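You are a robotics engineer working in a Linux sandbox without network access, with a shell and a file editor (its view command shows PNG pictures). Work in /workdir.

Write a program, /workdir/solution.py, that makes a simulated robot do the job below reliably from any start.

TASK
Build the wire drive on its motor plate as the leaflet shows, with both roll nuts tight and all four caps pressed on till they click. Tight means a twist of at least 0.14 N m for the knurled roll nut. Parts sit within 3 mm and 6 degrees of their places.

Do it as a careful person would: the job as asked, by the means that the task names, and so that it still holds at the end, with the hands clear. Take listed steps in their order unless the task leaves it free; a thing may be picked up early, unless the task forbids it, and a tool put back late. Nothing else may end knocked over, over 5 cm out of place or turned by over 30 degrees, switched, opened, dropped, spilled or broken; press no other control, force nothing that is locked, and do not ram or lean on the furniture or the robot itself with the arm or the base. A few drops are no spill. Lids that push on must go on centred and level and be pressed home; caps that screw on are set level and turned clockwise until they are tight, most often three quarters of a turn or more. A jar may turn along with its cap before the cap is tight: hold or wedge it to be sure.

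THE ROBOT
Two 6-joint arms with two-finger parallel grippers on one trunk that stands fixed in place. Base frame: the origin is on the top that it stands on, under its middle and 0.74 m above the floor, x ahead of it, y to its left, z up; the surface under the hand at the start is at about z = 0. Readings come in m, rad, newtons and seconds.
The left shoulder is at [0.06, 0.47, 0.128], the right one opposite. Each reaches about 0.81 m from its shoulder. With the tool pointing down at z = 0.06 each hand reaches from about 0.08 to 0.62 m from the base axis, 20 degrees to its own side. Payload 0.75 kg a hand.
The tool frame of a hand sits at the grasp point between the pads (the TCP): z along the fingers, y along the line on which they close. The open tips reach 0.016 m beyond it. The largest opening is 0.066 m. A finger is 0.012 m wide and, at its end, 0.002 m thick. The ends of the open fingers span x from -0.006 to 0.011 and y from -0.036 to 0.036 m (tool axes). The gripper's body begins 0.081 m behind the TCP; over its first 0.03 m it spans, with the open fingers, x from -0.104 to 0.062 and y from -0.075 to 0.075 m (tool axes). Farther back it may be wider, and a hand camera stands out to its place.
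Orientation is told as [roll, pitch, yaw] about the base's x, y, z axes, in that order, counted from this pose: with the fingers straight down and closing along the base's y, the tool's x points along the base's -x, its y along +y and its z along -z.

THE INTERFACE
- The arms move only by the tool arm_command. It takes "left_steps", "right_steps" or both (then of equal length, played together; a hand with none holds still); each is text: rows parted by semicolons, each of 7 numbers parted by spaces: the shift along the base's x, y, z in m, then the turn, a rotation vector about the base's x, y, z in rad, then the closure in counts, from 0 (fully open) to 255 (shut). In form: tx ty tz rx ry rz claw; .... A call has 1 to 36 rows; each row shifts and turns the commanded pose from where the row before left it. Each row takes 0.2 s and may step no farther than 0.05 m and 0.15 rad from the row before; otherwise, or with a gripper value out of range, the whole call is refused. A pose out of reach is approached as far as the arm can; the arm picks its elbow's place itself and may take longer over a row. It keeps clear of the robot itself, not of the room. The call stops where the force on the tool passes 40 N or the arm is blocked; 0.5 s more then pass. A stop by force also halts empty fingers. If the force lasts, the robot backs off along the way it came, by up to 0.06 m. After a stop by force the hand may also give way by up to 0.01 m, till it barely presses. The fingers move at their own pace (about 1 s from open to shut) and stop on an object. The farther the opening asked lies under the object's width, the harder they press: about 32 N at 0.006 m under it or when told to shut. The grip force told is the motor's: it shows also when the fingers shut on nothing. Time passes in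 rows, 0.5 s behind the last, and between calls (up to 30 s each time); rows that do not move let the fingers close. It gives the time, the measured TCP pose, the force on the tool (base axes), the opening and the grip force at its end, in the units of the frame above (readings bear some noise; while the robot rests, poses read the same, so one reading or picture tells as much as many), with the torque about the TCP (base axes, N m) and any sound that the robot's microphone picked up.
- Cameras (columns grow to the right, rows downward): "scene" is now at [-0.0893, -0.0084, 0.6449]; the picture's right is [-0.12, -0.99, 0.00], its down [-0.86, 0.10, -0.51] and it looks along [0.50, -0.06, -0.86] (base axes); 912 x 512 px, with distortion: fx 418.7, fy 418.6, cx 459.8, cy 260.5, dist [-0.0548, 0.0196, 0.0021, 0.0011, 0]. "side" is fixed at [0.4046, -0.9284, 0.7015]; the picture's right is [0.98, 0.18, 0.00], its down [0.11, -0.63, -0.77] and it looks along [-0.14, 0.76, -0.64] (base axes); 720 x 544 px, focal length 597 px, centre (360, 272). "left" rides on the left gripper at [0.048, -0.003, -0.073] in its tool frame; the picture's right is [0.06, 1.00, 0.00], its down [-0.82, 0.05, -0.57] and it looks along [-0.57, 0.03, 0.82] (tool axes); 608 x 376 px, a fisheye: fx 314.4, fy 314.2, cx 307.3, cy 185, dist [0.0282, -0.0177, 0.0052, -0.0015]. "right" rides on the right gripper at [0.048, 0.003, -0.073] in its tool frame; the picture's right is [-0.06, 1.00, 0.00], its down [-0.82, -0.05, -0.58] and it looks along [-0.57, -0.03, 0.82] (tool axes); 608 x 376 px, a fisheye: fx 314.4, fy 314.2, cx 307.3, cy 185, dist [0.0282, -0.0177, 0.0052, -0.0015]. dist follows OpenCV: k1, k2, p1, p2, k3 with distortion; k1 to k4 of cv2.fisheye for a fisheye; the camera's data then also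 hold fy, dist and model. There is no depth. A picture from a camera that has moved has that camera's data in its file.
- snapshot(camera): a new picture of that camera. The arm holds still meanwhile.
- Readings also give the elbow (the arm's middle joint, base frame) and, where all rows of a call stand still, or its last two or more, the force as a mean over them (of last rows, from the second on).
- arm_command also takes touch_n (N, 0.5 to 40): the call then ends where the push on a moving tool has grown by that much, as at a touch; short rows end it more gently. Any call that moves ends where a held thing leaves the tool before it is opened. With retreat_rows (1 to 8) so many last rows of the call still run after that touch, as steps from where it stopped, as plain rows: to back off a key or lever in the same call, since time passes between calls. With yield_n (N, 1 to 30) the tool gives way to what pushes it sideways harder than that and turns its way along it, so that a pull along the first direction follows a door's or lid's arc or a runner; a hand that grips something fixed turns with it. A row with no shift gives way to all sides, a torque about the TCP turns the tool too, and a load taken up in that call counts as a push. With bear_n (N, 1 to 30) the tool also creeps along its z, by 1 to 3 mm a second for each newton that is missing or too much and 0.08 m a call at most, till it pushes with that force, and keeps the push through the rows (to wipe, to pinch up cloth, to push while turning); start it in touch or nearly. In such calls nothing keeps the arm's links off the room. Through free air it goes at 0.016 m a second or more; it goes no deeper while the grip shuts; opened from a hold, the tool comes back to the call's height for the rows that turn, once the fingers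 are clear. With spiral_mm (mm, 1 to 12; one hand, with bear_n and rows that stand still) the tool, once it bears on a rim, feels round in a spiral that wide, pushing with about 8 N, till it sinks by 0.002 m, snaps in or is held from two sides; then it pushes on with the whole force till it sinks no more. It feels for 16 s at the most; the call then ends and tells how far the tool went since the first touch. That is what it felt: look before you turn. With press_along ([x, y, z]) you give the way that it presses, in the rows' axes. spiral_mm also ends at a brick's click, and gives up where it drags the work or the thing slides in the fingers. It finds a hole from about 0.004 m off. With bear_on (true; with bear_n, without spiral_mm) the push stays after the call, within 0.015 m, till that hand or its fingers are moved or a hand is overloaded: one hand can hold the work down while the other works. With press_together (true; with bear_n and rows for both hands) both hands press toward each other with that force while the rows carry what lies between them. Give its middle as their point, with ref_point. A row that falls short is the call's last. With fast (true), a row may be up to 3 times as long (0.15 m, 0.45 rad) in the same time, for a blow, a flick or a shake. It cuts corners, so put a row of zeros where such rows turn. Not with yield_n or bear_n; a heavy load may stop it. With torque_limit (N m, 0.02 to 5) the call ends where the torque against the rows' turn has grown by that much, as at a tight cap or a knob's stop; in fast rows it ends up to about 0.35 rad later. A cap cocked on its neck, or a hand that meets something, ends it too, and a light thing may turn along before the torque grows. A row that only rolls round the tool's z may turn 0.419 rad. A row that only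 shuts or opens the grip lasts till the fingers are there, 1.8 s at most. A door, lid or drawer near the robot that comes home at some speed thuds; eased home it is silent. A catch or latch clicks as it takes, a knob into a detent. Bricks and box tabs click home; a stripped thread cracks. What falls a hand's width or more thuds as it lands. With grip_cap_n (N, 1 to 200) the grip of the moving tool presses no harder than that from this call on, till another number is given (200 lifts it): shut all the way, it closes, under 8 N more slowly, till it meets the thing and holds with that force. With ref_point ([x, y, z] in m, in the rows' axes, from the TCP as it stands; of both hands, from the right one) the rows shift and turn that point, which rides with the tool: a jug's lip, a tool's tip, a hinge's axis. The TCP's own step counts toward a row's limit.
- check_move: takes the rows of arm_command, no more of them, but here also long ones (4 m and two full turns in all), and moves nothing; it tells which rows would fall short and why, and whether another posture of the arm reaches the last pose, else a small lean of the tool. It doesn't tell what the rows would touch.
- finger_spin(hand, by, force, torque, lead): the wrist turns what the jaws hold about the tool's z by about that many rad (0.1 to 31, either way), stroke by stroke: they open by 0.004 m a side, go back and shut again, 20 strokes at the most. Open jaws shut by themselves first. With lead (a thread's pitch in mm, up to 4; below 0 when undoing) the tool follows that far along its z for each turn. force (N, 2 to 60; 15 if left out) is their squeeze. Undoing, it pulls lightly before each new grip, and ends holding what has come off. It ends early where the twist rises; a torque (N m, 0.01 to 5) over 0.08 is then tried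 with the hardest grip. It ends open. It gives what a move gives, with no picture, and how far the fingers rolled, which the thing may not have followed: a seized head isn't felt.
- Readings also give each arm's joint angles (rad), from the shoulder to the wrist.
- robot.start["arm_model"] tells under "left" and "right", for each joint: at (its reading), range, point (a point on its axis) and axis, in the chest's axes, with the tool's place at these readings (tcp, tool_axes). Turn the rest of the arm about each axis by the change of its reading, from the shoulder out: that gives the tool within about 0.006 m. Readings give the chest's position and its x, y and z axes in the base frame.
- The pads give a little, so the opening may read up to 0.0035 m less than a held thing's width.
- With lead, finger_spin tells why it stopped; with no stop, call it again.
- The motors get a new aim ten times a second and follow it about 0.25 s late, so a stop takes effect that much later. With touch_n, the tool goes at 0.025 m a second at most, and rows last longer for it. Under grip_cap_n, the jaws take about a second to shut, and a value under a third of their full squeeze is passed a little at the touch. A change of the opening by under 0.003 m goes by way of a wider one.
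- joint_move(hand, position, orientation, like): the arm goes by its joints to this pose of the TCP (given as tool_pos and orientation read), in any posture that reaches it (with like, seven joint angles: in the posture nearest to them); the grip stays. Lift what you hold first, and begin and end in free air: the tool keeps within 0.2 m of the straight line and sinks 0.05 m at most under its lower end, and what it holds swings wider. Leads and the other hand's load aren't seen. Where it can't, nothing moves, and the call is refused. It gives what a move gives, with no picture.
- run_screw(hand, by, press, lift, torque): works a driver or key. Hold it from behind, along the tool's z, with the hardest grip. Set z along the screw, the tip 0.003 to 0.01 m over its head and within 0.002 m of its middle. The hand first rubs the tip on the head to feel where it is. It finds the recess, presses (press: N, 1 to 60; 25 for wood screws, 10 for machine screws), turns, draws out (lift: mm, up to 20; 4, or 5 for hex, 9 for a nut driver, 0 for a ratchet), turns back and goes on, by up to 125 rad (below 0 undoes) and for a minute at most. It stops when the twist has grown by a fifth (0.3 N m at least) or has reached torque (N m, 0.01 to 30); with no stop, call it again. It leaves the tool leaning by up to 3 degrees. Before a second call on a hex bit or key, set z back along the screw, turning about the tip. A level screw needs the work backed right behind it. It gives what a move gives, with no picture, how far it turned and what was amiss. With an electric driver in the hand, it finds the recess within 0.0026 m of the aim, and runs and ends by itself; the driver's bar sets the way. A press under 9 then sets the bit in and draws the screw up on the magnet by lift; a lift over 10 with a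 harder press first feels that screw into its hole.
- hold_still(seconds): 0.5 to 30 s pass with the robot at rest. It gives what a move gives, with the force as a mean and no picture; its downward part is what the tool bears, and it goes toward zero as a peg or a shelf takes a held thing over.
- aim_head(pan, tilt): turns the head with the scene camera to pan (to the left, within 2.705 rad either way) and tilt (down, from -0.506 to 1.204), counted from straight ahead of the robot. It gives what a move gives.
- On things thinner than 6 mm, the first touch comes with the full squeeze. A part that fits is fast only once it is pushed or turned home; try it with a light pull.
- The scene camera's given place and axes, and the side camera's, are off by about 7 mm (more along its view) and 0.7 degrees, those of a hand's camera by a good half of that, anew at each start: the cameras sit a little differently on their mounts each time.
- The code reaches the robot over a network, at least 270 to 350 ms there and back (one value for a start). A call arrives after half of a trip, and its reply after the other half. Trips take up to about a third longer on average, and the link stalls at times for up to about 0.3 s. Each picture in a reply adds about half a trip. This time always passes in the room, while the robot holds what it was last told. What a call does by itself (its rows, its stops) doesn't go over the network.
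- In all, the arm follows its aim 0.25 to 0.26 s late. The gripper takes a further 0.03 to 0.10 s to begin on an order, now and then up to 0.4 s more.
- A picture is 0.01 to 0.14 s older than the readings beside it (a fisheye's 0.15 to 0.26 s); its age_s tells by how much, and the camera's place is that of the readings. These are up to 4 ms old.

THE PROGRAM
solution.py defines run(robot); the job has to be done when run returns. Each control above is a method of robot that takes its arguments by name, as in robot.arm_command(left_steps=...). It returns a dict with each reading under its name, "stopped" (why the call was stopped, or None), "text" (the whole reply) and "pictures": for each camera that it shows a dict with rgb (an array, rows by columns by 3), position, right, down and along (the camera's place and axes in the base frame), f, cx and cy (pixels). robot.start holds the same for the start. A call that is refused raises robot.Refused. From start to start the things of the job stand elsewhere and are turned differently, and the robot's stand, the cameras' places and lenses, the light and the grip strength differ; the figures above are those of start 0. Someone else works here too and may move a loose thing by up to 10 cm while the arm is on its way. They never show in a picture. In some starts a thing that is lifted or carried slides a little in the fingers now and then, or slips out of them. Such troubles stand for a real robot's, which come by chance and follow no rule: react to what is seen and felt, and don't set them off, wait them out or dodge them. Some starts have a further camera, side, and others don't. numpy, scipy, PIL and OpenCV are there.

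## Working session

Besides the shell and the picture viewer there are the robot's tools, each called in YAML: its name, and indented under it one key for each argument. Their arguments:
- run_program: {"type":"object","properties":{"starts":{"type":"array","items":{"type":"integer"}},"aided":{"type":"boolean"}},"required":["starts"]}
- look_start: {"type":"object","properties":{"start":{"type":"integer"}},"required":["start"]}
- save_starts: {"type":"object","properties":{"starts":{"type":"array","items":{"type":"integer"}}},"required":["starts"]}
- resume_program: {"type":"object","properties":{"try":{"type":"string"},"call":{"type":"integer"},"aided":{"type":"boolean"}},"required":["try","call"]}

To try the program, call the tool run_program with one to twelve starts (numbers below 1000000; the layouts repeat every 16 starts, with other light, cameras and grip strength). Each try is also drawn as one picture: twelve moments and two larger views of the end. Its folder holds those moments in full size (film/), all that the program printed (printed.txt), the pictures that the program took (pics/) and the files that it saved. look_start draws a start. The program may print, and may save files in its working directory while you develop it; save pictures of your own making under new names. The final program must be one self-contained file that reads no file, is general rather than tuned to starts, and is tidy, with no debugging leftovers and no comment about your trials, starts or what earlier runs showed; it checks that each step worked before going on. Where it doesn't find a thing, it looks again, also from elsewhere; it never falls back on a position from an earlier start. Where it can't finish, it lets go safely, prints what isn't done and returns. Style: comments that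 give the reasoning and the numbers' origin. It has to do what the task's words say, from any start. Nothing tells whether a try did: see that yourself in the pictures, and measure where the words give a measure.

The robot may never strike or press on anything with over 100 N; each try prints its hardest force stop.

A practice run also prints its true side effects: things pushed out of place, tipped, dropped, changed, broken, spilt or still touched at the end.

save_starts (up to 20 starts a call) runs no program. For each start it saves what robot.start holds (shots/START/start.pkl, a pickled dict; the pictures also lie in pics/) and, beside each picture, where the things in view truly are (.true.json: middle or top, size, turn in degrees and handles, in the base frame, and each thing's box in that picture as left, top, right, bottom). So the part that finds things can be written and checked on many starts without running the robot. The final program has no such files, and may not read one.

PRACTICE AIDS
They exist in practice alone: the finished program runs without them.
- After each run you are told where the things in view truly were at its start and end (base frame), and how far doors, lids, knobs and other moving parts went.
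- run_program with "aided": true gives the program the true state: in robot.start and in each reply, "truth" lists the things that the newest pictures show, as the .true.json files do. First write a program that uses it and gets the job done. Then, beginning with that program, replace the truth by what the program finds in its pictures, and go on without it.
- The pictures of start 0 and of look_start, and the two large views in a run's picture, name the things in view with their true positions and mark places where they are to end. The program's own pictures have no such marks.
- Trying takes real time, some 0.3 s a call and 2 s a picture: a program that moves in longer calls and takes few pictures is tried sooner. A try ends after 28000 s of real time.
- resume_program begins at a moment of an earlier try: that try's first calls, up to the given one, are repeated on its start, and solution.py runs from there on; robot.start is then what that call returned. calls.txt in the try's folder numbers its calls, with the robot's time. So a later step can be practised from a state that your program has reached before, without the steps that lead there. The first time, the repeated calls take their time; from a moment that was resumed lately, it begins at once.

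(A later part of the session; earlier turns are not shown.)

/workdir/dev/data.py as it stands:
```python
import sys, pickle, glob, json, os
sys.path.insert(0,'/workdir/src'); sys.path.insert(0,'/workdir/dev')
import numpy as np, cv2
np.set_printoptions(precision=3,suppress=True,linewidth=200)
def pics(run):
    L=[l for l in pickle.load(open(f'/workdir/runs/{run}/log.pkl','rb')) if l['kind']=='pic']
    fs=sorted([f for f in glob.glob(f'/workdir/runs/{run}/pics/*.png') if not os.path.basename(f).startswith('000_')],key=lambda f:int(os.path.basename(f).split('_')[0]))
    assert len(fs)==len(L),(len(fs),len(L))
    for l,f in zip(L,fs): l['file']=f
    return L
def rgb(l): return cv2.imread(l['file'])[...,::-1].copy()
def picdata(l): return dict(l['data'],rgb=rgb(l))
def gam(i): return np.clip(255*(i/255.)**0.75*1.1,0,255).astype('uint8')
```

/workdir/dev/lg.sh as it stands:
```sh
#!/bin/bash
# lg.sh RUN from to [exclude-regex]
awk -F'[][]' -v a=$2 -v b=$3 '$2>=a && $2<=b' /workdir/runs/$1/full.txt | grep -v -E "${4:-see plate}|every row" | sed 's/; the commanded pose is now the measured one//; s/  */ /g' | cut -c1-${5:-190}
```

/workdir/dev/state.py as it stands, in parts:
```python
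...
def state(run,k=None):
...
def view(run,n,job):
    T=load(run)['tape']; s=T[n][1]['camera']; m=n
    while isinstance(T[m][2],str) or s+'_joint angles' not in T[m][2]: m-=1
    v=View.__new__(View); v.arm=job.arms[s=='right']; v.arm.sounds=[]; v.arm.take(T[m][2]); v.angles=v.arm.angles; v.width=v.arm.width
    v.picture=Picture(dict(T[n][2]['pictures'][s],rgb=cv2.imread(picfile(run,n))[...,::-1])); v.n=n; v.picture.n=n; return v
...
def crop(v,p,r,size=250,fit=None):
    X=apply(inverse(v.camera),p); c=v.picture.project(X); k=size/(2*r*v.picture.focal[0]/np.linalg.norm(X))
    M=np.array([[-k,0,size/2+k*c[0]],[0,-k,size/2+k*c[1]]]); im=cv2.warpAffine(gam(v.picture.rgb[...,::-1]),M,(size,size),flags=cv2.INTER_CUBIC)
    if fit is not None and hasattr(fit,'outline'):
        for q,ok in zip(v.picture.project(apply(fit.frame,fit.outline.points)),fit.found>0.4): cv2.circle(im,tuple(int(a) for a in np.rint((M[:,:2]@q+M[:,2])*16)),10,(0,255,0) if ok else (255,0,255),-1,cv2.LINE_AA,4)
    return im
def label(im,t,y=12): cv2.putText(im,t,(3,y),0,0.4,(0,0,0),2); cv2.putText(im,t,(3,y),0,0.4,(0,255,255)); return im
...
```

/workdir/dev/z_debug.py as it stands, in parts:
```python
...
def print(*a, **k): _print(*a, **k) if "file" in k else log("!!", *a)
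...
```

run_program:
  starts: [0,13,2]
  aided: true

```text
start 0: the program ran to its end; ended at 3065 s after 1945 calls; force stops 0; side effects: none; picture: runs/017_start0/film.png
truly, at the start (base frame, m): motor pinion middle [0.103, 0.097, 0.012], turned -104.0 degrees; inlet guide middle [0.116, 0.222, 0.015], turned -121.0 degrees; middle guide middle [0.196, -0.221, 0.015], turned -36.0 degrees; outlet guide middle [0.118, -0.34, 0.015], turned 168.0 degrees; drive gear middle [0.555, 0.208, 0.011], turned 159.0 degrees; grooved feed roll middle [0.474, 0.191, 0.006], turned 82.0 degrees; pressure arm middle [0.413, -0.024, 0.015], turned 78.0 degrees; smooth pressure roll middle [0.422, 0.395, 0.006], turned -24.0 degrees; spring tensioner middle [0.365, 0.125, 0.011], turned -171.0 degrees; drive gear middle [0.327, -0.486, 0.011], turned 146.0 degrees; grooved feed roll middle [0.229, -0.53, 0.006], turned 15.0 degrees; pressure arm middle [0.387, -0.286, 0.015], turned 37.0 degrees; smooth pressure roll middle [0.427, -0.104, 0.006], turned -177.0 degrees; spring tensioner middle [0.238, -0.334, 0.011], turned -103.0 degrees; knurled roll nut middle [0.404, 0.313, 0.008], turned 161.0 degrees; pivot cap middle [0.274, 0.233, 0.007], turned 142.0 degrees
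truly, at the end (base frame, m): motor pinion middle [0.241, -0.1, 0.084], turned -88.0 degrees; inlet guide middle [0.275, -0.018, 0.085], turned -89.0 degrees; middle guide middle [0.275, -0.1, 0.085], turned 90.0 degrees; outlet guide middle [0.275, -0.182, 0.085], turned 90.0 degrees; drive gear middle [0.255, -0.06, 0.083], turned 147.0 degrees; grooved feed roll middle [0.255, -0.06, 0.088], turned 31.0 degrees; pressure arm middle [0.314, -0.05, 0.087], turned -89.0 degrees; smooth pressure roll middle [0.294, -0.061, 0.088], turned 163.0 degrees; spring tensioner middle [0.339, -0.016, 0.087], turned -90.0 degrees; drive gear middle [0.255, -0.14, 0.083], turned -135.0 degrees; grooved feed roll middle [0.255, -0.14, 0.088], turned 90.0 degrees; pressure arm middle [0.315, -0.151, 0.087], turned -90.0 degrees; smooth pressure roll middle [0.295, -0.14, 0.088], turned 83.0 degrees; spring tensioner middle [0.34, -0.185, 0.087], turned 90.0 degrees; knurled roll nut middle [0.255, -0.06, 0.102], turned -142.0 degrees; pivot cap middle [0.335, -0.08, 0.102], turned 129.0 degrees
t=3065 real=2911 cpu=431

start 13: the program ran to its end; ended at 3048 s after 1584 calls; force stops 0; side effects: none; picture: runs/017_start13/film.png
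truly, at the start (base frame, m): motor pinion middle [0.294, 0.311, 0.012], turned 101.0 degrees; inlet guide middle [0.291, 0.355, 0.015], turned -176.0 degrees; middle guide middle [0.374, -0.134, 0.015], turned 118.0 degrees; outlet guide middle [0.587, -0.395, 0.015], turned 29.0 degrees; drive gear middle [0.189, 0.195, 0.011], turned 38.0 degrees; grooved feed roll middle [0.416, 0.297, 0.006], turned 19.0 degrees; pressure arm middle [0.578, 0.32, 0.015], turned -175.0 degrees; smooth pressure roll middle [0.419, 0.214, 0.006], turned -77.0 degrees; spring tensioner middle [0.329, 0.417, 0.011], turned -4.0 degrees; drive gear middle [0.111, -0.202, 0.011], turned 7.0 degrees; grooved feed roll middle [0.201, -0.187, 0.006], turned 154.0 degrees; pressure arm middle [0.408, -0.311, 0.015], turned -77.0 degrees; smooth pressure roll middle [0.219, -0.414, 0.006], turned -89.0 degrees; spring tensioner middle [0.355, -0.481, 0.011], turned -111.0 degrees; knurled roll nut middle [0.17, 0.352, 0.008], turned 36.0 degrees; pivot cap middle [0.386, 0.372, 0.007], turned -54.0 degrees
truly, at the end (base frame, m): motor pinion middle [0.241, 0.0, 0.084], turned 89.0 degrees; inlet guide middle [0.275, 0.082, 0.085], turned -91.0 degrees; middle guide middle [0.275, 0.0, 0.085], turned 89.0 degrees; outlet guide middle [0.275, -0.082, 0.085], turned 90.0 degrees; drive gear middle [0.255, 0.04, 0.083], turned 24.0 degrees; grooved feed roll middle [0.255, 0.039, 0.088], turned -26.0 degrees; pressure arm middle [0.315, 0.05, 0.087], turned -90.0 degrees; smooth pressure roll middle [0.419, 0.214, 0.006], turned -77.0 degrees; spring tensioner middle [0.329, 0.417, 0.011], turned -4.0 degrees; drive gear middle [0.255, -0.04, 0.083], turned -10.0 degrees; grooved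 feed roll middle [0.255, -0.04, 0.088], turned 155.0 degrees; pressure arm middle [0.315, -0.05, 0.087], turned -90.0 degrees; smooth pressure roll middle [0.219, -0.414, 0.006], turned -89.0 degrees; spring tensioner middle [0.355, -0.481, 0.011], turned -111.0 degrees; knurled roll nut middle [0.255, 0.04, 0.102], turned 142.0 degrees; pivot cap middle [0.335, -0.02, 0.101], turned -98.0 degrees
t=3048 real=2442 cpu=340

start 2: the program ran to its end; ended at 2117 s after 1066 calls; force stops 0; side effects: none; picture: runs/017_start2/film.png
truly, at the start (base frame, m): motor pinion middle [0.246, 0.396, 0.012], turned -132.0 degrees; inlet guide middle [0.339, 0.257, 0.015], turned -153.0 degrees; middle guide middle [0.375, -0.113, 0.015], turned 90.0 degrees; outlet guide middle [0.2, -0.16, 0.015], turned -125.0 degrees; drive gear middle [0.15, 0.366, 0.011], turned 83.0 degrees; grooved feed roll middle [0.446, 0.137, 0.006], turned -14.0 degrees; pressure arm middle [0.444, 0.28, 0.015], turned 30.0 degrees; smooth pressure roll middle [0.133, 0.26, 0.006], turned -177.0 degrees; spring tensioner middle [0.522, 0.395, 0.011], turned 32.0 degrees; drive gear middle [0.18, 0.091, 0.011], turned -57.0 degrees; grooved feed roll middle [0.335, -0.29, 0.006], turned -150.0 degrees; pressure arm middle [0.342, -0.2, 0.015], turned 92.0 degrees; smooth pressure roll middle [0.25, -0.379, 0.006], turned -6.0 degrees; spring tensioner middle [0.435, -0.489, 0.011], turned -127.0 degrees; knurled roll nut middle [0.314, 0.572, 0.008], turned -101.0 degrees; pivot cap middle [0.471, 0.46, 0.007], turned 74.0 degrees
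truly, at the end (base frame, m): motor pinion middle [0.291, 0.05, 0.084], turned 179.0 degrees; inlet guide middle [0.339, 0.257, 0.015], turned -153.0 degrees; middle guide middle [0.375, -0.113, 0.015], turned 90.0 degrees; outlet guide middle [0.2, -0.16, 0.015], turned -125.0 degrees; drive gear middle [0.305, 0.09, 0.083], turned 79.0 degrees; grooved feed roll middle [0.306, 0.089, 0.088], turned 89.0 degrees; pressure arm middle [0.444, 0.28, 0.015], turned 30.0 degrees; smooth pressure roll middle [0.133, 0.26, 0.006], turned -177.0 degrees; spring tensioner middle [0.522, 0.395, 0.011], turned 32.0 degrees; drive gear middle [0.305, 0.01, 0.083], turned 102.0 degrees; grooved feed roll middle [0.305, 0.01, 0.088], turned -144.0 degrees; pressure arm middle [0.342, -0.2, 0.015], turned 92.0 degrees; smooth pressure roll middle [0.25, -0.379, 0.006], turned -6.0 degrees; spring tensioner middle [0.435, -0.489, 0.011], turned -127.0 degrees; knurled roll nut middle [0.309, 0.098, 0.106], turned 45.0 degrees; pivot cap middle [0.471, 0.46, 0.007], turned 74.0 degrees
t=2117 real=1882 cpu=353
```

```bash
cd /workdir; for s in 13 2 0; do echo "== $s"; grep -E '##|!!|DROP|TILT|gone|Trace|Error|push' runs/017_start$s/full.txt | sed 's/ real=.*//' | cut -c1-130 | head -75; done
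```

```text
== 13
[197] ## motor pinion [0.288 0.311]  left cost 0.8 lean 0 final t=531
[235] ## drive gear [ 0.109 -0.203]  right cost 0.5 lean 0 final t=591
[278] ## drive gear [0.184 0.194]  left cost 0.5 lean 0 final t=651
[324] ## feed roll [ 0.198 -0.188]  right cost 2.4 lean 0 final t=714
[366] ## feed roll [0.411 0.297]  left cost 2.4 lean 0 final t=771
[411] ## roll nut [ 0.199 -0.47 ]  right cost 6.5 lean 20 [ 0.32 -0.36] t=829
[443] ## roll nut [ 0.317 -0.361]  right cost 1.3 lean 0 final t=872
[628] ## roll nut [0.164 0.351]  left cost 2.2 lean 0 final t=1167
[813] ## outlet guide [ 0.579 -0.397]  right cost 0.6 lean 0 final t=1467
[851] ## middle guide [ 0.374 -0.133]  right cost 2.8 lean -10 final t=1518
[887] ## inlet guide [0.293 0.356]  left cost 1.0 lean 0 final t=1562
[925] ## yellow pressure arm [ 0.42  -0.275]  right cost 0.8 lean 0 final t=1619
[972] ## orange pressure arm [0.543 0.299]  left cost 0.9 lean 0 final t=1680
[1263] ## pivot cap [0.381 0.372]  left cost 3.2 lean -10 final t=2342
[1582] !! Can't finish: no pivot cap is to be found
[1582] !! Not fitted: pivot cap, pressure roll, pressure roll, roll cap, roll cap, spring tensioner, spring tensioner
== 2
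[99] ## motor pinion [0.242 0.393]  left cost 0.7 lean 0 final t=258
[140] ## drive gear [0.174 0.087]  left cost 0.6 lean 0 final t=323
[161] !! Setback: FUMBLE
[164] ## drive gear [0.116 0.124]  left cost 0.6 lean 0 final t=370
[217] ## drive gear [0.146 0.363]  left cost 3.9 lean 20 final t=441
[237] !! Setback: the drive gear has tipped in the fingers
[254] ## drive gear [0.124 0.123]  left cost 0.5 lean 0 final t=496
[295] ## feed roll [ 0.328 -0.294]  right cost 2.7 lean 0 final t=550
[339] ## feed roll [0.442 0.134]  left cost 4.8 lean -10 final t=611
[409] ## roll nut [ 0.435 -0.398]  right cost 1.7 lean 0 final t=710
[579] ## roll nut [0.31 0.57]  left cost 1.3 lean 0 final t=1002
[602] !! Setback: FUMBLE
[605] ## roll nut [0.222 0.105]  left cost 4.1 lean 0 final t=1053
[608] !! Setback: there is less room around the roll nut than it seemed
[608] ## roll nut [0.224 0.105]  left cost 6.0 lean 20 [0.14  0.105] t=1061
[635] ## roll nut [0.14  0.106]  left cost 1.3 lean 0 final t=1104
[672] !! Setback: the roll nut hasn't caught its thread
[688] ## roll nut [0.125 0.12 ]  left cost 1.3 lean 0 final t=1177
[732] !! Setback: the roll nut hasn't caught its thread
[748] ## roll nut [0.125 0.12 ]  left cost 1.3 lean 0 final t=1262
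[791] !! Setback: the roll nut is not on its seat
[1064] !! Can't finish: no roll nut is to be found
[1064] !! Not fitted: roll nut, outlet guide, middle guide, inlet guide, yellow pressure arm, orange pressure arm, pivot cap, pivo
== 0
[114] ## motor pinion [0.105 0.099]  right cost 1.5 lean 0 final t=298
[117] !! Setback: the motor pinion no longer lies as it did
[117] ## motor pinion [0.105 0.099]  right cost 1.6 lean 0 final t=312
[138] !! Setback: FUMBLE
[141] ## motor pinion [ 0.423 -0.516]  right cost 0.7 lean 0 final t=362
[144] !! Setback: the motor pinion no longer lies as it did
[144] ## motor pinion [ 0.422 -0.515]  right cost 0.9 lean 0 final t=377
[185] ## drive gear [ 0.327 -0.485]  right cost 0.5 lean 0 final t=438
[203] !! Setback: the right arm stopped: stopped in row 9 (right hand): the held thing left the tool; the commanded pose is now th
[205]    DROP from [ 0.358 -0.365  0.115] drive gear
[208] ## drive gear [ 0.335 -0.458]  right cost 0.5 lean 0 final t=472
[249] ## drive gear [0.557 0.209]  left cost 2.8 lean 10 final t=531
[260] !! Setback: the drive gear is not between the fingers
[266] ## drive gear [0.643 0.193]  left cost 5.3 lean -20 final t=573
[318] ## feed roll [ 0.229 -0.53 ]  right cost 2.4 lean 0 final t=647
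[354] ## feed roll [0.477 0.191]  left cost 4.2 lean -10 final t=698
[570] !! Setback: the feed roll won't go down on its seat
[586] ## feed roll [0.231 0.132]  left cost 4.0 lean -10 final t=973
[711] ## roll nut [ 0.174 -0.163]  right cost 3.0 lean 0 final t=1120
[734] !! Setback: FUMBLE
[737] ## roll nut [ 0.433 -0.532]  right cost 1.4 lean 0 final t=1171
[913] ## roll nut [0.406 0.313]  left cost 5.8 lean 0 [0.125 0.045] t=1466
[941] ## roll nut [0.125 0.045]  right cost 1.4 lean 0 final t=1511
[1127] ## outlet guide [ 0.127 -0.34 ]  right cost 6.7 lean 20 [ 0.08 -0.18] t=1815
[1150] !! Setback: FUMBLE
[1153] found outlet guide [ 0.455 -0.413] 0.61  TILT 90 []
[1153] ## outlet guide [ 0.455 -0.413] TILT 90 -> 5 right cost 5.5 lean -60 [ 0.463 -0.421] t=1860
[1171] !! Setback: the right arm stopped: stopped in row 8 (right hand): the held thing left the tool; the commanded pose is now t
[1173]    DROP from [ 0.473 -0.413  0.08 ] outlet guide
[1176] found outlet guide [ 0.498 -0.393] 0.61  TILT 90 []
[1176] ## outlet guide [ 0.497 -0.394] TILT 90 -> 90 right cost 22.7 lean 90 [ 0.47  -0.412] t=1900
[1206] found outlet guide [ 0.47  -0.411] 0.60  TILT 90 []
[1206] ## outlet guide [ 0.47  -0.412] TILT 90 -> 20 right cost 6.0 lean 70 [ 0.463 -0.416] t=1955
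[1237] ## outlet guide [ 0.457 -0.417]  right cost 0.9 lean 0 final t=2006
[1271] ## middle guide [ 0.198 -0.22 ]  right cost 6.8 lean -20 [ 0.08  -0.165] t=2068
[1301] ## middle guide [ 0.08  -0.159]  right cost 1.1 lean 0 final t=2106
[1334] ## inlet guide [0.122 0.229]  left cost 0.7 lean 0 final t=2151
[1371] ## yellow pressure arm [ 0.352 -0.286]  right cost 0.9 lean 0 final t=2201
[1414] ## orange pressure arm [0.401 0.011]  left cost 7.1 lean -20 [ 0.095 -0.135] t=2264
[1443] ## orange pressure arm [ 0.094 -0.137]  right cost 1.0 lean 0 final t=2311
[1462] !! Setback: the right arm stopped: stopped in row 7 (right hand): the held thing left the tool; the commanded pose is now t
[1464]    DROP from [ 0.09 -0.14  0.17] orange pressure arm
[1467] ## orange pressure arm [ 0.068 -0.135]  right cost 0.9 lean 0 final t=2353
[1510] ## pivot cap [ 0.536 -0.335]  right cost 8.0 lean 30 [ 0.38  -0.375] t=2419
[1533] !! Setback: FUMBLE
[1536] found pivot cap [ 0.424 -0.395] 0.71  TILT 180 []
[1536] ## pivot cap [ 0.424 -0.395] TILT 180 -> 100 right cost 23.2 lean -150 [ 0.407 -0.399] t=2464
[1569] found pivot cap [ 0.406 -0.399] 0.36  TILT 90 []
[1569] ## pivot cap [ 0.406 -0.399] TILT 90 -> 10 right cost 4.2 lean -60 [ 0.409 -0.404] t=2516
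[1603] ## pivot cap [ 0.408 -0.407]  right cost 1.8 lean 0 final t=2567
[1634] ## pivot cap [0.276 0.233]  left cost 5.2 lean -20 final t=2609
[1673] ## pressure roll [ 0.429 -0.103]  right cost 4.8 lean 0 final t=2663
[1710] ## pressure roll [0.426 0.396]  left cost 5.9 lean 10 final t=2716
[1749] ## roll cap [ 0.205 -0.396]  right cost 3.1 lean 0 final t=2773
[1782] ## roll cap [0.546 0.292]  left cost 5.2 lean -10 final t=2825
[1836]   push 6 [ 0.2 -0.7 -1.1] [ 4.  -8.9 17. ]
[1840] ## spring tensioner [ 0.24  -0.333]  right cost 4.3 lean 0 final t=2900
[1863] !! Setback: FUMBLE
[1869] ## spring tensioner [ 0.419 -0.518]  right cost 4.4 lean 0 final t=2950
[1872] !! Setback: the spring tensioner no longer lies as it did
[1872] ## spring tensioner [ 0.417 -0.519]  right cost 5.7 lean 10 final t=2958
[1909] ## spring tensioner [0.368 0.125]  left cost 5.9 lean 0 final t=3008
[1943] !! The wire drive is built: both nuts are tight and all four caps are pressed home.
```

```bash
cd /workdir/dev; ./lg.sh 017_start2 635 792 "xxxx" 150 | grep -v -E "see roll nut|check_move" | head -90; grep calibrated ../runs/017_start2/full.txt
```

```text
[635] ## roll nut [0.14 0.106] left cost 1.3 lean 0 final t=1104 real=1056 cpu=162
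[646] at grip [-0.3 0.4 0.2]
[647] gripped 25.9 off [ 0.8 -0.2 0.3 -2.8 2.8 1.1] [ 0.6 -2.3 7. ]
[648] see held roll nut 0.71 72 
[648] moved in hand 26 [-1.2 -0.1 -0.1 -0. 0. 0. ]
[654] see held roll nut 0.61 0.69 74 
[654] true held [ 5. 6. -0.] tilt 179
[654] see plate 0.61 1104 [ 0. -0.2 0.7 2.9 -1.1 -0.2]
[658] see held roll nut 0.60 0.67 74 
[658] true held [5. 6. 0.] tilt 179
[658] see plate 0.62 1077 [-0.1 -0.4 0.8 2.9 1.4 1.6]
[658] over [-0.18 -0.14 -1.5 ] learnt [ 0. 0.1 -0. ] bias [0. 0. 0.]
[661] lower [10.3 5.9 5.1 5.4] [ 2.7 -2.6 15.2]
[671] resists [-2.9 -1.9 8.9] 8.9 0.1 25.9 roll 0.289 lag 8 (10, array([0.12, 2.3 ]), array([0.09, 2.9 ]))
[672] pull [-3.1 -1.8 12.4] -6.4 -0.04 25.9 roll 0.289 lag 0 
[672] !! Setback: the roll nut hasn't caught its thread
[676] see held roll nut 0.58 0.62 75 
[676] true held [5. 1. 1.] tilt 179
[679] see held roll nut 0.72 0.75 74 
[679] true held [ 6. 0. -1.] tilt 180
[684] lower [ 4.4 -0.3 -0.3] [-0.2 -0.8 16.9]
[688] ## roll nut [0.125 0.12 ] left cost 1.3 lean 0 final t=1177 real=1126 cpu=169
[699] at grip [-0.3 0.2 0.5]
[700] gripped 25.4 off [ 0.1 -0.4 0.6 -3.6 1.3 4.2] [-0.1 1.4 5.4]
[701] see held roll nut 0.67 71 
[701] moved in hand 8 [-0.6 -0.1 -0. 0. 0. -0. ]
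[707] see held roll nut 0.56 0.61 74 
[707] true held [5. 7. 0.] tilt 180
[707] see plate 0.61 1095 [-0.1 -0.4 0.6 0.7 0.4 -0.6]
[711] see held roll nut 0.57 0.60 70 
[711] true held [5. 6. 0.] tilt 180
[711] see plate 0.60 1068 [-0.2 0.2 -0.4 4.4 1.6 2.6]
[711] over [ 0.07 -0.03 0.19] learnt [ 0. -0. 0.1] bias [0. 0. 0.]
[714] lower [11.1 7.8 5.8 5.5] [ 2.4 -4.4 14.5]
[731] stroke [-0.6 -2.9 8.7] 10.9 0.07 25.4 roll 2.336 lag 11 (17, array([0.13, 1.7 ]), array([0.09, 0.6 ]))
[732] pull [-0.2 -2.5 14.2] -4.3 0.01 25.4 roll 2.338 lag -2 
[732] !! Setback: the roll nut hasn't caught its thread
[736] see held roll nut 0.61 0.72 70 
[736] true held [2. 4. 1.] tilt 179
[739] see held roll nut 0.64 0.73 70 
[739] true held [6. 0. 0.] tilt 180
[744] lower [ 4.3 0.2 -0.6] [-0.4 0.5 13.4]
[748] ## roll nut [0.125 0.12 ] left cost 1.3 lean 0 final t=1262 real=1206 cpu=175
[759] at grip [0.7 0. 0.6]
[760] gripped 25.7 off [ 0.4 -0.1 0.4 -3.7 1.2 0.6] [ 0.2 -2.8 6.5]
[761] see held roll nut 0.69 73 
[761] moved in hand 2 [-0.1 -0.1 -0. 0. 0. -0. ]
[767] see held roll nut 0.54 0.66 67 
[767] true held [5. 6. 1.] tilt 180
[767] see plate 0.62 1097 [ 0. 0.2 -0.2 2.6 0.3 0.5]
[771] see held roll nut 0.49 0.58 67 
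[771] true held [5. 7. 1.] tilt 180
[771] see plate 0.61 1076 [ 0. 0.1 -0.4 3.4 0.3 1. ]
[771] over [-0.12 0.06 -0.08] learnt [-0. 0. 0.1] bias [0. 0. 0.]
[774] lower [10.7 7.8 5.8 5.2] [ 2.4 -4.3 13.9]
[783] resists [-2.8 -2.6 9.8] 6.2 0.03 25.3 roll -0.001 lag 3 (9, array([0.1, 2. ]), array([0.03, 2.8 ]))
[784] pull [-5.2 -2.4 12. ] -6.5 0.0 25.3 roll 0.001 lag -2 
[790] see plate 0.66 2817 [ 0.6 0.4 0.3 0. -2. 0.2]
[790] see seated roll nut 0.36 77 [-0. -0.1 -3.5 1. 0.3 -0. ]
[790] TRUE [0.309, 0.098, 0.106] [0.093, 0.119] yaw 45.0 tilt 158 off [ 9. 11. -1.]
[791] see plate 0.66 2821 [ 0.4 0.4 -0.2 0.7 -1.3 0. ]
[791] see seated roll nut 0.34 77 [ 0. -0.1 -3.3 0.6 0.9 -0. ]
[791] TRUE [0.309, 0.098, 0.106] [0.093, 0.119] yaw 45.0 tilt 158 off [ 9. 11. -1.]
[791] !! Setback: the roll nut is not on its seat
[29] calibrated left 7 [ -0.  -1.   4. -81.  16.  60.  -0.  -2.  -5.  -3.   6.  -3.  -0.   0.  -2.  -2.  -3.] [20.   6.7  5.7  3.7  3.8  6.6  0.2  0.2  0.2  1.4  2.   1.8  2.   2.   1.5  4.8  4.3] [0.3095 0.0394 0.069 ]
[52] calibrated right 7 [  1.   1.  13. -26.  30.  12.  -4.  -3.  -1.   1.  -2.   5.  -0.  -0.  -1.   0.  -1.] [5.2 7.2 7.3 4.  4.2 6.6 0.2 0.2 0.2 1.4 1.9 1.8 2.  1.8 1.5 5.  4.3] [0.3195 0.0454 0.069 ]
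```

```bash
cd /workdir/dev; ./lg.sh 017_start2 600 648 "xxxx" 150 | grep -E "see|found"; cat > t_crop.py <<'E'
from state import *
# t_crop.py RUN state x y z r n...
run=sys.argv[1]; j=state(run,int(sys.argv[2])); p=np.array(sys.argv[3:6],float); r=float(sys.argv[6])
ims=[label(crop(view(run,int(n),j),p,r,260),n) for n in sys.argv[7:]]
while len(ims)%min(5,len(ims)): ims.append(0*ims[0])
c=min(5,len(ims)); cv2.imwrite('../tmp/a.png',np.vstack([np.hstack(ims[i:i+c]) for i in range(0,len(ims),c)]))
E
ls ../runs/017_start2/pics | awk -F_ '$1>=600 && $1<=660' | tr '\n' ' '
```

```text
[605] found roll nut [0.223 0.105] 0.75 cut []
[608] see roll nut 0.89 77 [ 1.6 0.1 -2.4 0.1 0.5 0.1]
[608] !! Setback: there is less room around the roll nut than it seemed
[611] see roll nut 0.77 64 [ 0.5 0.1 -1.4 0.2 -0.2 0.1]
[617] see roll nut 0.59 80 [ 0.8 -0.3 -3.3 0.9 0.5 0.3]
[621] see held roll nut 0.53 77 
[626] see held roll nut 0.57 0.69 79 
[638] see roll nut 0.85 79 [-0.5 -0.2 -2. 0.1 -0.2 0.1]
[644] see roll nut 0.83 76 [ 0. -0.7 -3.3 0.8 -0.5 0.2]
[648] see held roll nut 0.71 72 
613_right.json 613_right.png 637_left.json 637_left.png 643_left.json 643_left.png 647_left.json 647_left.png 658_left.json 658_left.png 
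```

```bash
cd /workdir/dev; grep -n "def picfile" -A6 see.py; python3 - <<'E'
from state import *
run='017_start2'; j=state(run,6); ims=[]
for n,p in ((605,(.223,.105,.008)),(608,(.223,.105,.008)),(617,(.223,.105,.008)),(638,(.14,.106,.008)),(644,(.14,.106,.008))):
    ims.append(label(crop(view(run,n,j),np.array(p),.025,260),str(n)))
import re
txt=open(f'/workdir/runs/{run}/full.txt').read()
ns=[int(x) for x in re.findall(r'\[(\d+)\]\s+(?:see|found) roll nut',txt)]; print(ns)
for n in [n for n in ns if n<600][-5:]:
    v=view(run,n,j); p=(.435,-.398,.008) if v.arm.side=='right' else (.31,.57,.008)
    ims.append(label(crop(v,np.array(p),.025,260),str(n)))
cv2.imwrite('../tmp/a.png',np.vstack([np.hstack(ims[:5]),np.hstack(ims[5:])]))
E
```

```text
8:def picfiles(run):
9-    fs=sorted([f for f in glob.glob(f'/workdir/runs/{run}/pics/*.png') if not os.path.basename(f).startswith('000_')],key=lambda f:int(os.path.basename(f).split('_')[0]))
10-    ns=[i for i,t in enumerate(load(run)['tape']) if t[0]=='snapshot']
11-    return dict(zip(ns,fs[len(fs)-len(ns):]))
12:def picfile(run,n): return picfiles(run)[n]
13-if __name__=='__main__':
14-    args=sys.argv[1:]; opt=dict(a.split('=') for a in args if '=' in a); full='full' in args; k=float(opt.get('k',1 if full else 1.6)); ims=[]
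15-    for a in args:
16-        if '_start' in a: run=a; D=load(run); continue
17-        if not a.isdigit(): continue
18-        n=int(a); f=picfile(run,n); im=cv2.resize(gam(cv2.imread(f)),None,fx=k,fy=k,interpolation=cv2.INTER_CUBIC); tags=[]
[57, 81, 414, 420, 584, 590, 605, 608, 611, 617, 638, 644, 691, 697, 751, 757]
```

View /workdir/tmp/a.png

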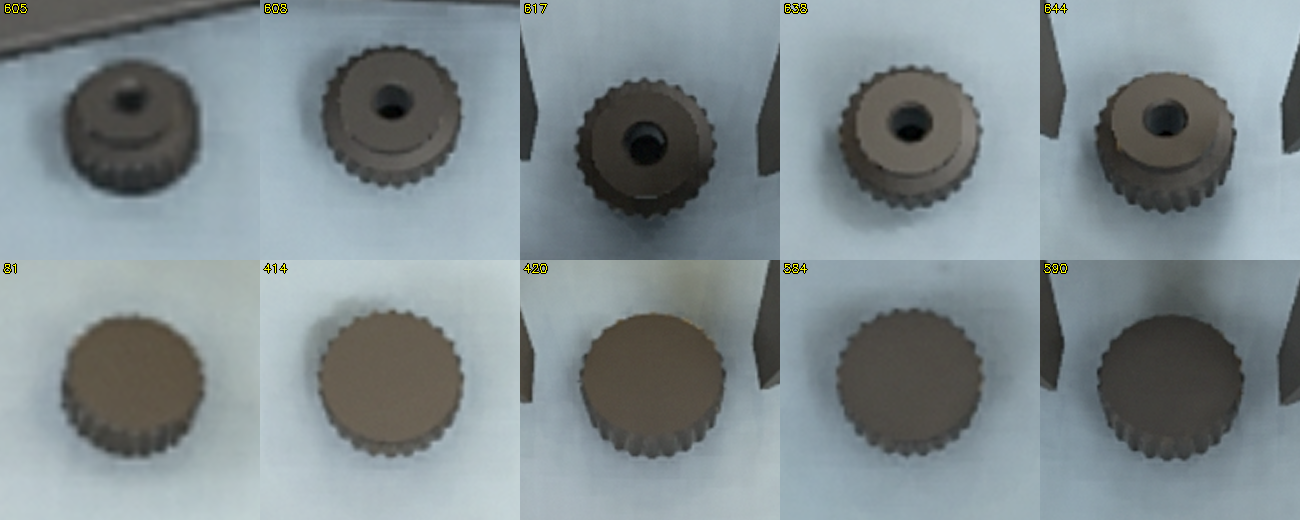

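```bash
cd /workdir; cat src/c_edges.py | sed -n 1,200p; sed -n 1,40p src/e_calibration.py
```

```text
from b_shapes import *


# ----------------------------------------------------------------------------------------------
# Fitting a shape's pose to the edges in a picture
# ----------------------------------------------------------------------------------------------

def contrast_table():
    """For each pair of materials, the way the colour must change from the first to the second (0: any way).

    Black is darker than anything under any light, and paint keeps its hue; bare metal may look like anything.
    """
    paints = ("red", "orange", "yellow", "brass", "blue", "green")
    table = np.zeros((len(MATERIALS), len(MATERIALS), 3), np.float32)
    for a, first in enumerate(MATERIALS):
        for b, second in enumerate(MATERIALS):
            change = np.subtract(COLOURS[second], COLOURS[first]).astype(float)
            dark = [name in ("black", "finger") for name in (first, second)]
            if first == second or all(dark) or "hole" in (first, second):
                continue
            if {first, second} == {"blue", "table"}:
                table[a, b] = unit(change)
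            elif first in paints or second in paints:
                table[a, b] = unit(change - change.mean())
            elif any(dark) and "steel" not in (first, second):
                table[a, b] = unit(change)
    return table


CONTRAST = contrast_table()


def gradients(picture):
    """Colour change per pixel along columns and rows, relative to the brightness nearby."""
    if not hasattr(picture, "slopes"):
        image = cv2.GaussianBlur(picture.rgb.astype(np.float32), (0, 0), 0.6)
        level = cv2.blur(image.mean(axis=2), (25, 25))[..., None] + 50.0
        picture.slopes = [cv2.Scharr(image, -1, *order) * (5.0 / level) for order in ((1, 0), (0, 1))]
    return picture.slopes


def edge_strength(along_columns, along_rows, normal, contrast):
    """How strongly the colour changes across an edge's normal, in the expected sense and not along the edge."""
    nx, ny = normal[..., :1], normal[..., 1:]
    across, along = along_columns * nx + along_rows * ny, along_rows * nx - along_columns * ny
    size = np.sqrt(np.einsum("...c,...c->...", across, across))
    askew = np.sqrt(np.einsum("...c,...c->...", along, along))
    sense = np.einsum("...c,...c->...", across, np.broadcast_to(contrast, across.shape)) >= -0.05 * size
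    return size, np.maximum(size - 1.3 * askew, 0) * sense


def saturate(strength):
    """0 for the grain of a picture (under 2 levels per pixel), towards 1 for any clear edge."""
    strength = np.maximum(strength - 2.0, 0)
    return strength / (strength + 6.0)


class Outline:
    """The edges that `bodies`, a list of (shape, pose in a common frame), show with that frame at `frame`."""

    def __init__(self, picture, bodies, frame, others=(), creases=0.4):
        self.picture = picture
        rows = np.vstack([np.c_[apply(at, shape.edges[:, :3]),
                                (shape.edges[:, 3:12].reshape(-1, 3) @ at[:3, :3].T).reshape(-1, 9),
                                shape.edges[:, 12], np.full(len(shape.edges), b), shape.edge_solid]
                          for b, (shape, at) in enumerate(bodies)])
        view = inverse(frame)[:3, 3] - rows[:, :3]
        first, second = np.sum(rows[:, 6:9] * view, axis=1) > 0, np.sum(rows[:, 9:12] * view, axis=1) > 0
        rows = rows[np.where(rows[:, 12] > 0, first != second, first | second)]
        points = apply(frame, rows[:, :3])
        pixels = picture.project(points)
        inside = np.all((pixels > 4) & (pixels < (picture.width - 5, picture.height - 5)), axis=1)
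        rows, points, pixels = rows[inside], points[inside], pixels[inside]
        tangent = unit(picture.project(points + rows[:, 3:6] @ frame[:3, :3].T * 1e-5) - pixels)
        normal = np.c_[-tangent[:, 1], tangent[:, 0]]

        # A ray to either side of each sample tells whether it is in view and what it parts.
        scene = [(shape, frame @ at) for shape, at in bodies] + list(others)
        rays = picture.rays(np.vstack([pixels - 1.2 * normal, pixels + 1.2 * normal])) if len(rows) else points
        depth, body, solid, material, face = (np.stack(np.split(value, 2)) for value in cast(scene, rays))
        distance = np.linalg.norm(points, axis=1)
        own = (body == rows[:, 13]) & (solid == rows[:, 14])
        slack = 0.0015 + 4 * distance / picture.focal[0]
        visible = own.any(axis=0) & np.all(own | (depth > distance - slack), axis=0)
        visible &= np.all(material != MATERIAL["unknown"], axis=0)
        folded = (np.sum(face[0] * face[1], axis=1) < 0.8) | (depth.max(axis=0) > distance + 2 * slack)
        weight = np.where(material[0] != material[1], 1.0, creases * folded) * visible
        keep = weight > 0
        self.points, self.pixels, self.normal, self.weight = rows[keep, :3], pixels[keep], normal[keep], weight[keep]
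        self.material = material[:, keep]
        self.body = rows[keep, 13].astype(int)
        self.contrast = CONTRAST[self.material[0], self.material[1]]

    def shift_scores(self, reach, samples=160):
        """The mean edge response for every shift of the whole outline by up to `reach` pixels."""
        size = 2 * reach + 1
        total = np.zeros((size, size), np.float32)
        chosen = np.unique(np.linspace(0, len(self.points) - 1, samples).astype(int)) if len(self.points) else []
        slopes = gradients(self.picture)
        for i in chosen:
            column, row = np.rint(self.pixels[i]).astype(int) - reach
            top, left = max(row, 0), max(column, 0)
            windows = [slope[top:row + size, left:column + size] for slope in slopes]
            response = saturate(edge_strength(*windows, self.normal[i].astype(np.float32), self.contrast[i])[1])
            total[top - row:top - row + response.shape[0], left - column:left - column + response.shape[1]] += (
                self.weight[i] * response)
        return cv2.GaussianBlur(total, (0, 0), 1.0) / max(self.weight[chosen].sum(), 1.0)

    def candidates(self, reach):
        """Offsets along each normal at which the picture has an edge, and how clear each one is."""
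        offsets = np.arange(-reach, reach + 0.01, 0.5)
        grid = (self.pixels[:, None] + offsets[None, :, None] * self.normal[:, None]).astype(np.float32)
        samples = [cv2.remap(slope, grid, None, cv2.INTER_CUBIC) for slope in gradients(self.picture)]
        size, strength = edge_strength(*samples, self.normal[:, None], self.contrast[:, None])
        before, middle, after = size[:, :-4], size[:, 2:-2], size[:, 4:]
        peak = (middle >= size[:, 1:-3]) & (middle > size[:, 3:-1])
        fine = 0.5 * (after - before) / np.maximum(2 * middle - before - after, 1e-3)
        return offsets[2:-2] + np.clip(fine, -0.5, 0.5), saturate(strength[:, 2:-2]) * peak


class Fit:
    """A fitted pose, the information matrix of its step (own axes), and the share of edges that were found."""

    def __init__(self, frame, information=np.zeros((6, 6)), score=0.0, count=0):
        self.frame, self.information, self.score, self.count = frame, information, score, count

    def tempered(self, size, doubt=0.0):
        """The information that is left after the errors that all samples share: 0.2 mm of blur and of misshaping."""
        ray = inverse(self.frame)[:3, 3]
        shared = np.zeros((6, 6))
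        shared[:3, :3] = np.outer(ray, ray) * (0.2 * MM / size) ** 2 + np.eye(3) * (0.15 * MM) ** 2
        shared[3:, 3:] = np.eye(3) * (0.2 * MM / size) ** 2
        return np.linalg.solve(np.eye(6) + self.information @ (shared + doubt), self.information)


def pixel_slopes(picture, frame, points):
    """Pixels of points and their derivatives by a step of the frame."""
    seen = apply(frame, points)
    pixels = picture.project(seen)
    by_shift = np.stack([(picture.project(seen + frame[:3, k] * 1e-5) - pixels) / 1e-5 for k in range(3)], axis=2)
    return pixels, np.concatenate([by_shift, np.cross(points[:, None], by_shift)], axis=2)


def sure(*sigmas, about=np.eye(4)):
    """The information about a frame's step, from the standard deviations of the step of `about`, which it carries."""
    back = about[:3, :3].T
    carried = np.block([[back, back @ np.cross(about[:3, 3], np.eye(3))], [np.zeros((3, 3)), back]])
    return carried.T @ np.diag(1.0 / np.square(sigmas)) @ carried


def fit_edges(picture, bodies, frame, prior, others=(), search=0, creases=0.4, centre=None, widths=(3.0, 1.2)):
    """Moves `frame` (in the camera's axes) till the bodies' edges lie on the picture's.

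    `prior` is the information about the pose `centre` (the start, if left out); `search` is how many pixels
    the whole outline is first slid about; `widths` are the pixel distances within which edges attract.
    """
    centre = frame if centre is None else centre
    noise = 1.2                                # px; neighbouring samples share their errors
    if search:
        outline = Outline(picture, bodies, frame, others, creases)
        if len(outline.points) < 8:
            return Fit(frame)
        scores = outline.shift_scores(search)
        shift = np.array(np.unravel_index(scores.argmax(), scores.shape)[::-1]) - search
        for _ in range(2):
            pixels, slopes = pixel_slopes(picture, frame, outline.points)
            slopes = slopes.reshape(-1, 6)
            frame = nudged(frame, np.linalg.solve(slopes.T @ slopes / len(pixels) * 4 + prior,
                                                  slopes.T @ (outline.pixels + shift - pixels).ravel() / len(pixels) * 4))
    result = Fit(frame)
    for width in widths:
        outline = Outline(picture, bodies, frame, others, creases)
        if len(outline.points) < 8:
            return Fit(frame)
        places, clearness = outline.candidates(math.ceil(2.5 * width) + 1)
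        every = np.arange(len(places))
        for sigma in width * np.array([1.0, 0.85, 0.7, 0.6, 0.5, 0.5]):
            pixels, slopes = pixel_slopes(picture, frame, outline.points)
            gaps = places - np.sum((pixels - outline.pixels) * outline.normal, axis=1)[:, None]
            pull = clearness * np.exp(-0.5 * (gaps / sigma) ** 2)
            best = pull.argmax(axis=1)
            gap, weight = gaps[every, best], pull[every, best] * outline.weight / noise ** 2
            across = np.einsum("nk,nkj->nj", outline.normal, slopes)
            information = across.T @ (across * weight[:, None])
            frame = nudged(frame, np.linalg.solve(information + prior,
                                                  across.T @ (weight * gap) + prior @ step_between(frame, centre)))
        found = np.minimum(clearness[every, best] * 2.0, 1.0) * np.exp(-0.5 * gap ** 2)
        result = Fit(frame, information, float(found @ outline.weight / outline.weight.sum()), len(found))
        result.outline, result.gap, result.found, result.weight = outline, gap, found, weight  # dev
    return result
from d_models import *


# ----------------------------------------------------------------------------------------------
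# Calibration. The motors' readings are off by some degrees and the hand cameras by some mm, anew
# at each start. Every sighting of the fingers, the plate or a part on the table narrows that down.
# ----------------------------------------------------------------------------------------------

class Thing:
    """Something that rests at a known height and lean; its place and yaw are estimated."""

    def __init__(self, kind, frame, score=1.0):
        self.kind, self.frame, self.score = kind, frame, score

    @property
    def middle(self):
        return apply(self.frame, self.kind.shape.centre)

    @property
    def tilt(self):
        return angle_between(self.frame[2, :3], UP)

    @property
    def period(self):
        return self.kind.period if math.sin(self.tilt) < 0.1 else 2 * math.pi

    def move_to(self, frame):
        """Takes the place and yaw of a fitted pose, but not its height and lean."""
        turn = frame[:3, :3] @ self.frame[:3, :3].T
        self.frame = pose((*frame[:2, 3], self.frame[2, 3]), rot_z(yaw_of(turn)) @ self.frame[:3, :3])


class Calibration:
    # An arm's errors, in mrad and mm: its six joints, its camera's shift and turn, its base's shift and lean.
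    PRIOR = np.array([20, 15, 15, 60, 25, 50] + [4, 4, 4, 5, 5, 5] + [2, 2, 2, 6, 6]) * 1e-3
    ENCODER = 0.9e-3                           # rad: steps of 1.5 mrad and a little backlash

    def __init__(self, arms):
        self.arms = list(arms)
        self.sightings = []
```

```bash
cd /workdir/dev; ./lg.sh 017_start0 1533 1634 "xxxx" 150 | grep -E "see p|found|see held|true held" | head -24; python3 - <<'E'
from state import *
import re
run='017_start0'; j=state(run,12); ims=[]
txt=open(f'/workdir/runs/{run}/full.txt').read()
ns=[int(x) for x in re.findall(r'\[(\d+)\]\s+(?:see|found) pivot cap',txt) if 1533<int(x)<1634]; print(ns)
for n in ns[:10]:
    p=(.424,-.395,.007) if n<1560 else (.406,-.399,.007) if n<1595 else (.408,-.407,.007)
    ims.append(label(crop(view(run,n,j),np.array(p),.02,260),str(n)))
while len(ims)<10: ims.append(0*ims[0])
cv2.imwrite('../tmp/a.png',np.vstack([np.hstack(ims[:5]),np.hstack(ims[5:])]))
E
```

```text
[1536] found pivot cap [ 0.424 -0.395] 0.71 TILT 180 []
[1539] see pivot cap 0.96 48 [-0.1 -0.3 -0. -0. -0.1 0. ]
[1545] see pivot cap 0.88 48 [ 0.2 0.4 0.4 0.1 0.1 -0.1]
[1551] see held pivot cap 0.83 48 
[1556] see held pivot cap 0.67 0.77 73 
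[1569] found pivot cap [ 0.406 -0.399] 0.36 TILT 90 []
[1572] see pivot cap 0.82 61 [ -0.3 -0.1 -0. -17.1 -0.7 0. ]
[1578] see pivot cap 0.84 61 [-0.1 -0.2 0.5 9.8 -0.1 0.1]
[1584] see held pivot cap 0.76 53 
[1589] see held pivot cap 0.77 0.77 52 
[1603] found pivot cap [ 0.408 -0.407] 0.50 []
[1606] see pivot cap 0.82 90 [ 0. 0.2 -0.3 -0.1 -0.5 0. ]
[1612] see pivot cap 0.84 90 [ 0.8 -0.3 0. -0.9 -1.4 0.2]
[1616] see held pivot cap 0.73 79 
[1621] see held pivot cap 0.70 0.71 78 
[1621] see plate 0.66 1573 [ 0.6 0.1 0.7 -2.7 -0.1 3. ]
[1625] see held pivot cap 0.68 0.68 78 
[1625] see plate 0.63 1402 [-0.4 0.1 0.2 0.7 -1.6 4.4]
[1634] see plate 0.67 1844 [ 0.1 -0.2 -0.5 0.5 0.6 1. ]
[1536, 1539, 1545, 1569, 1572, 1578, 1603, 1606, 1612]
```

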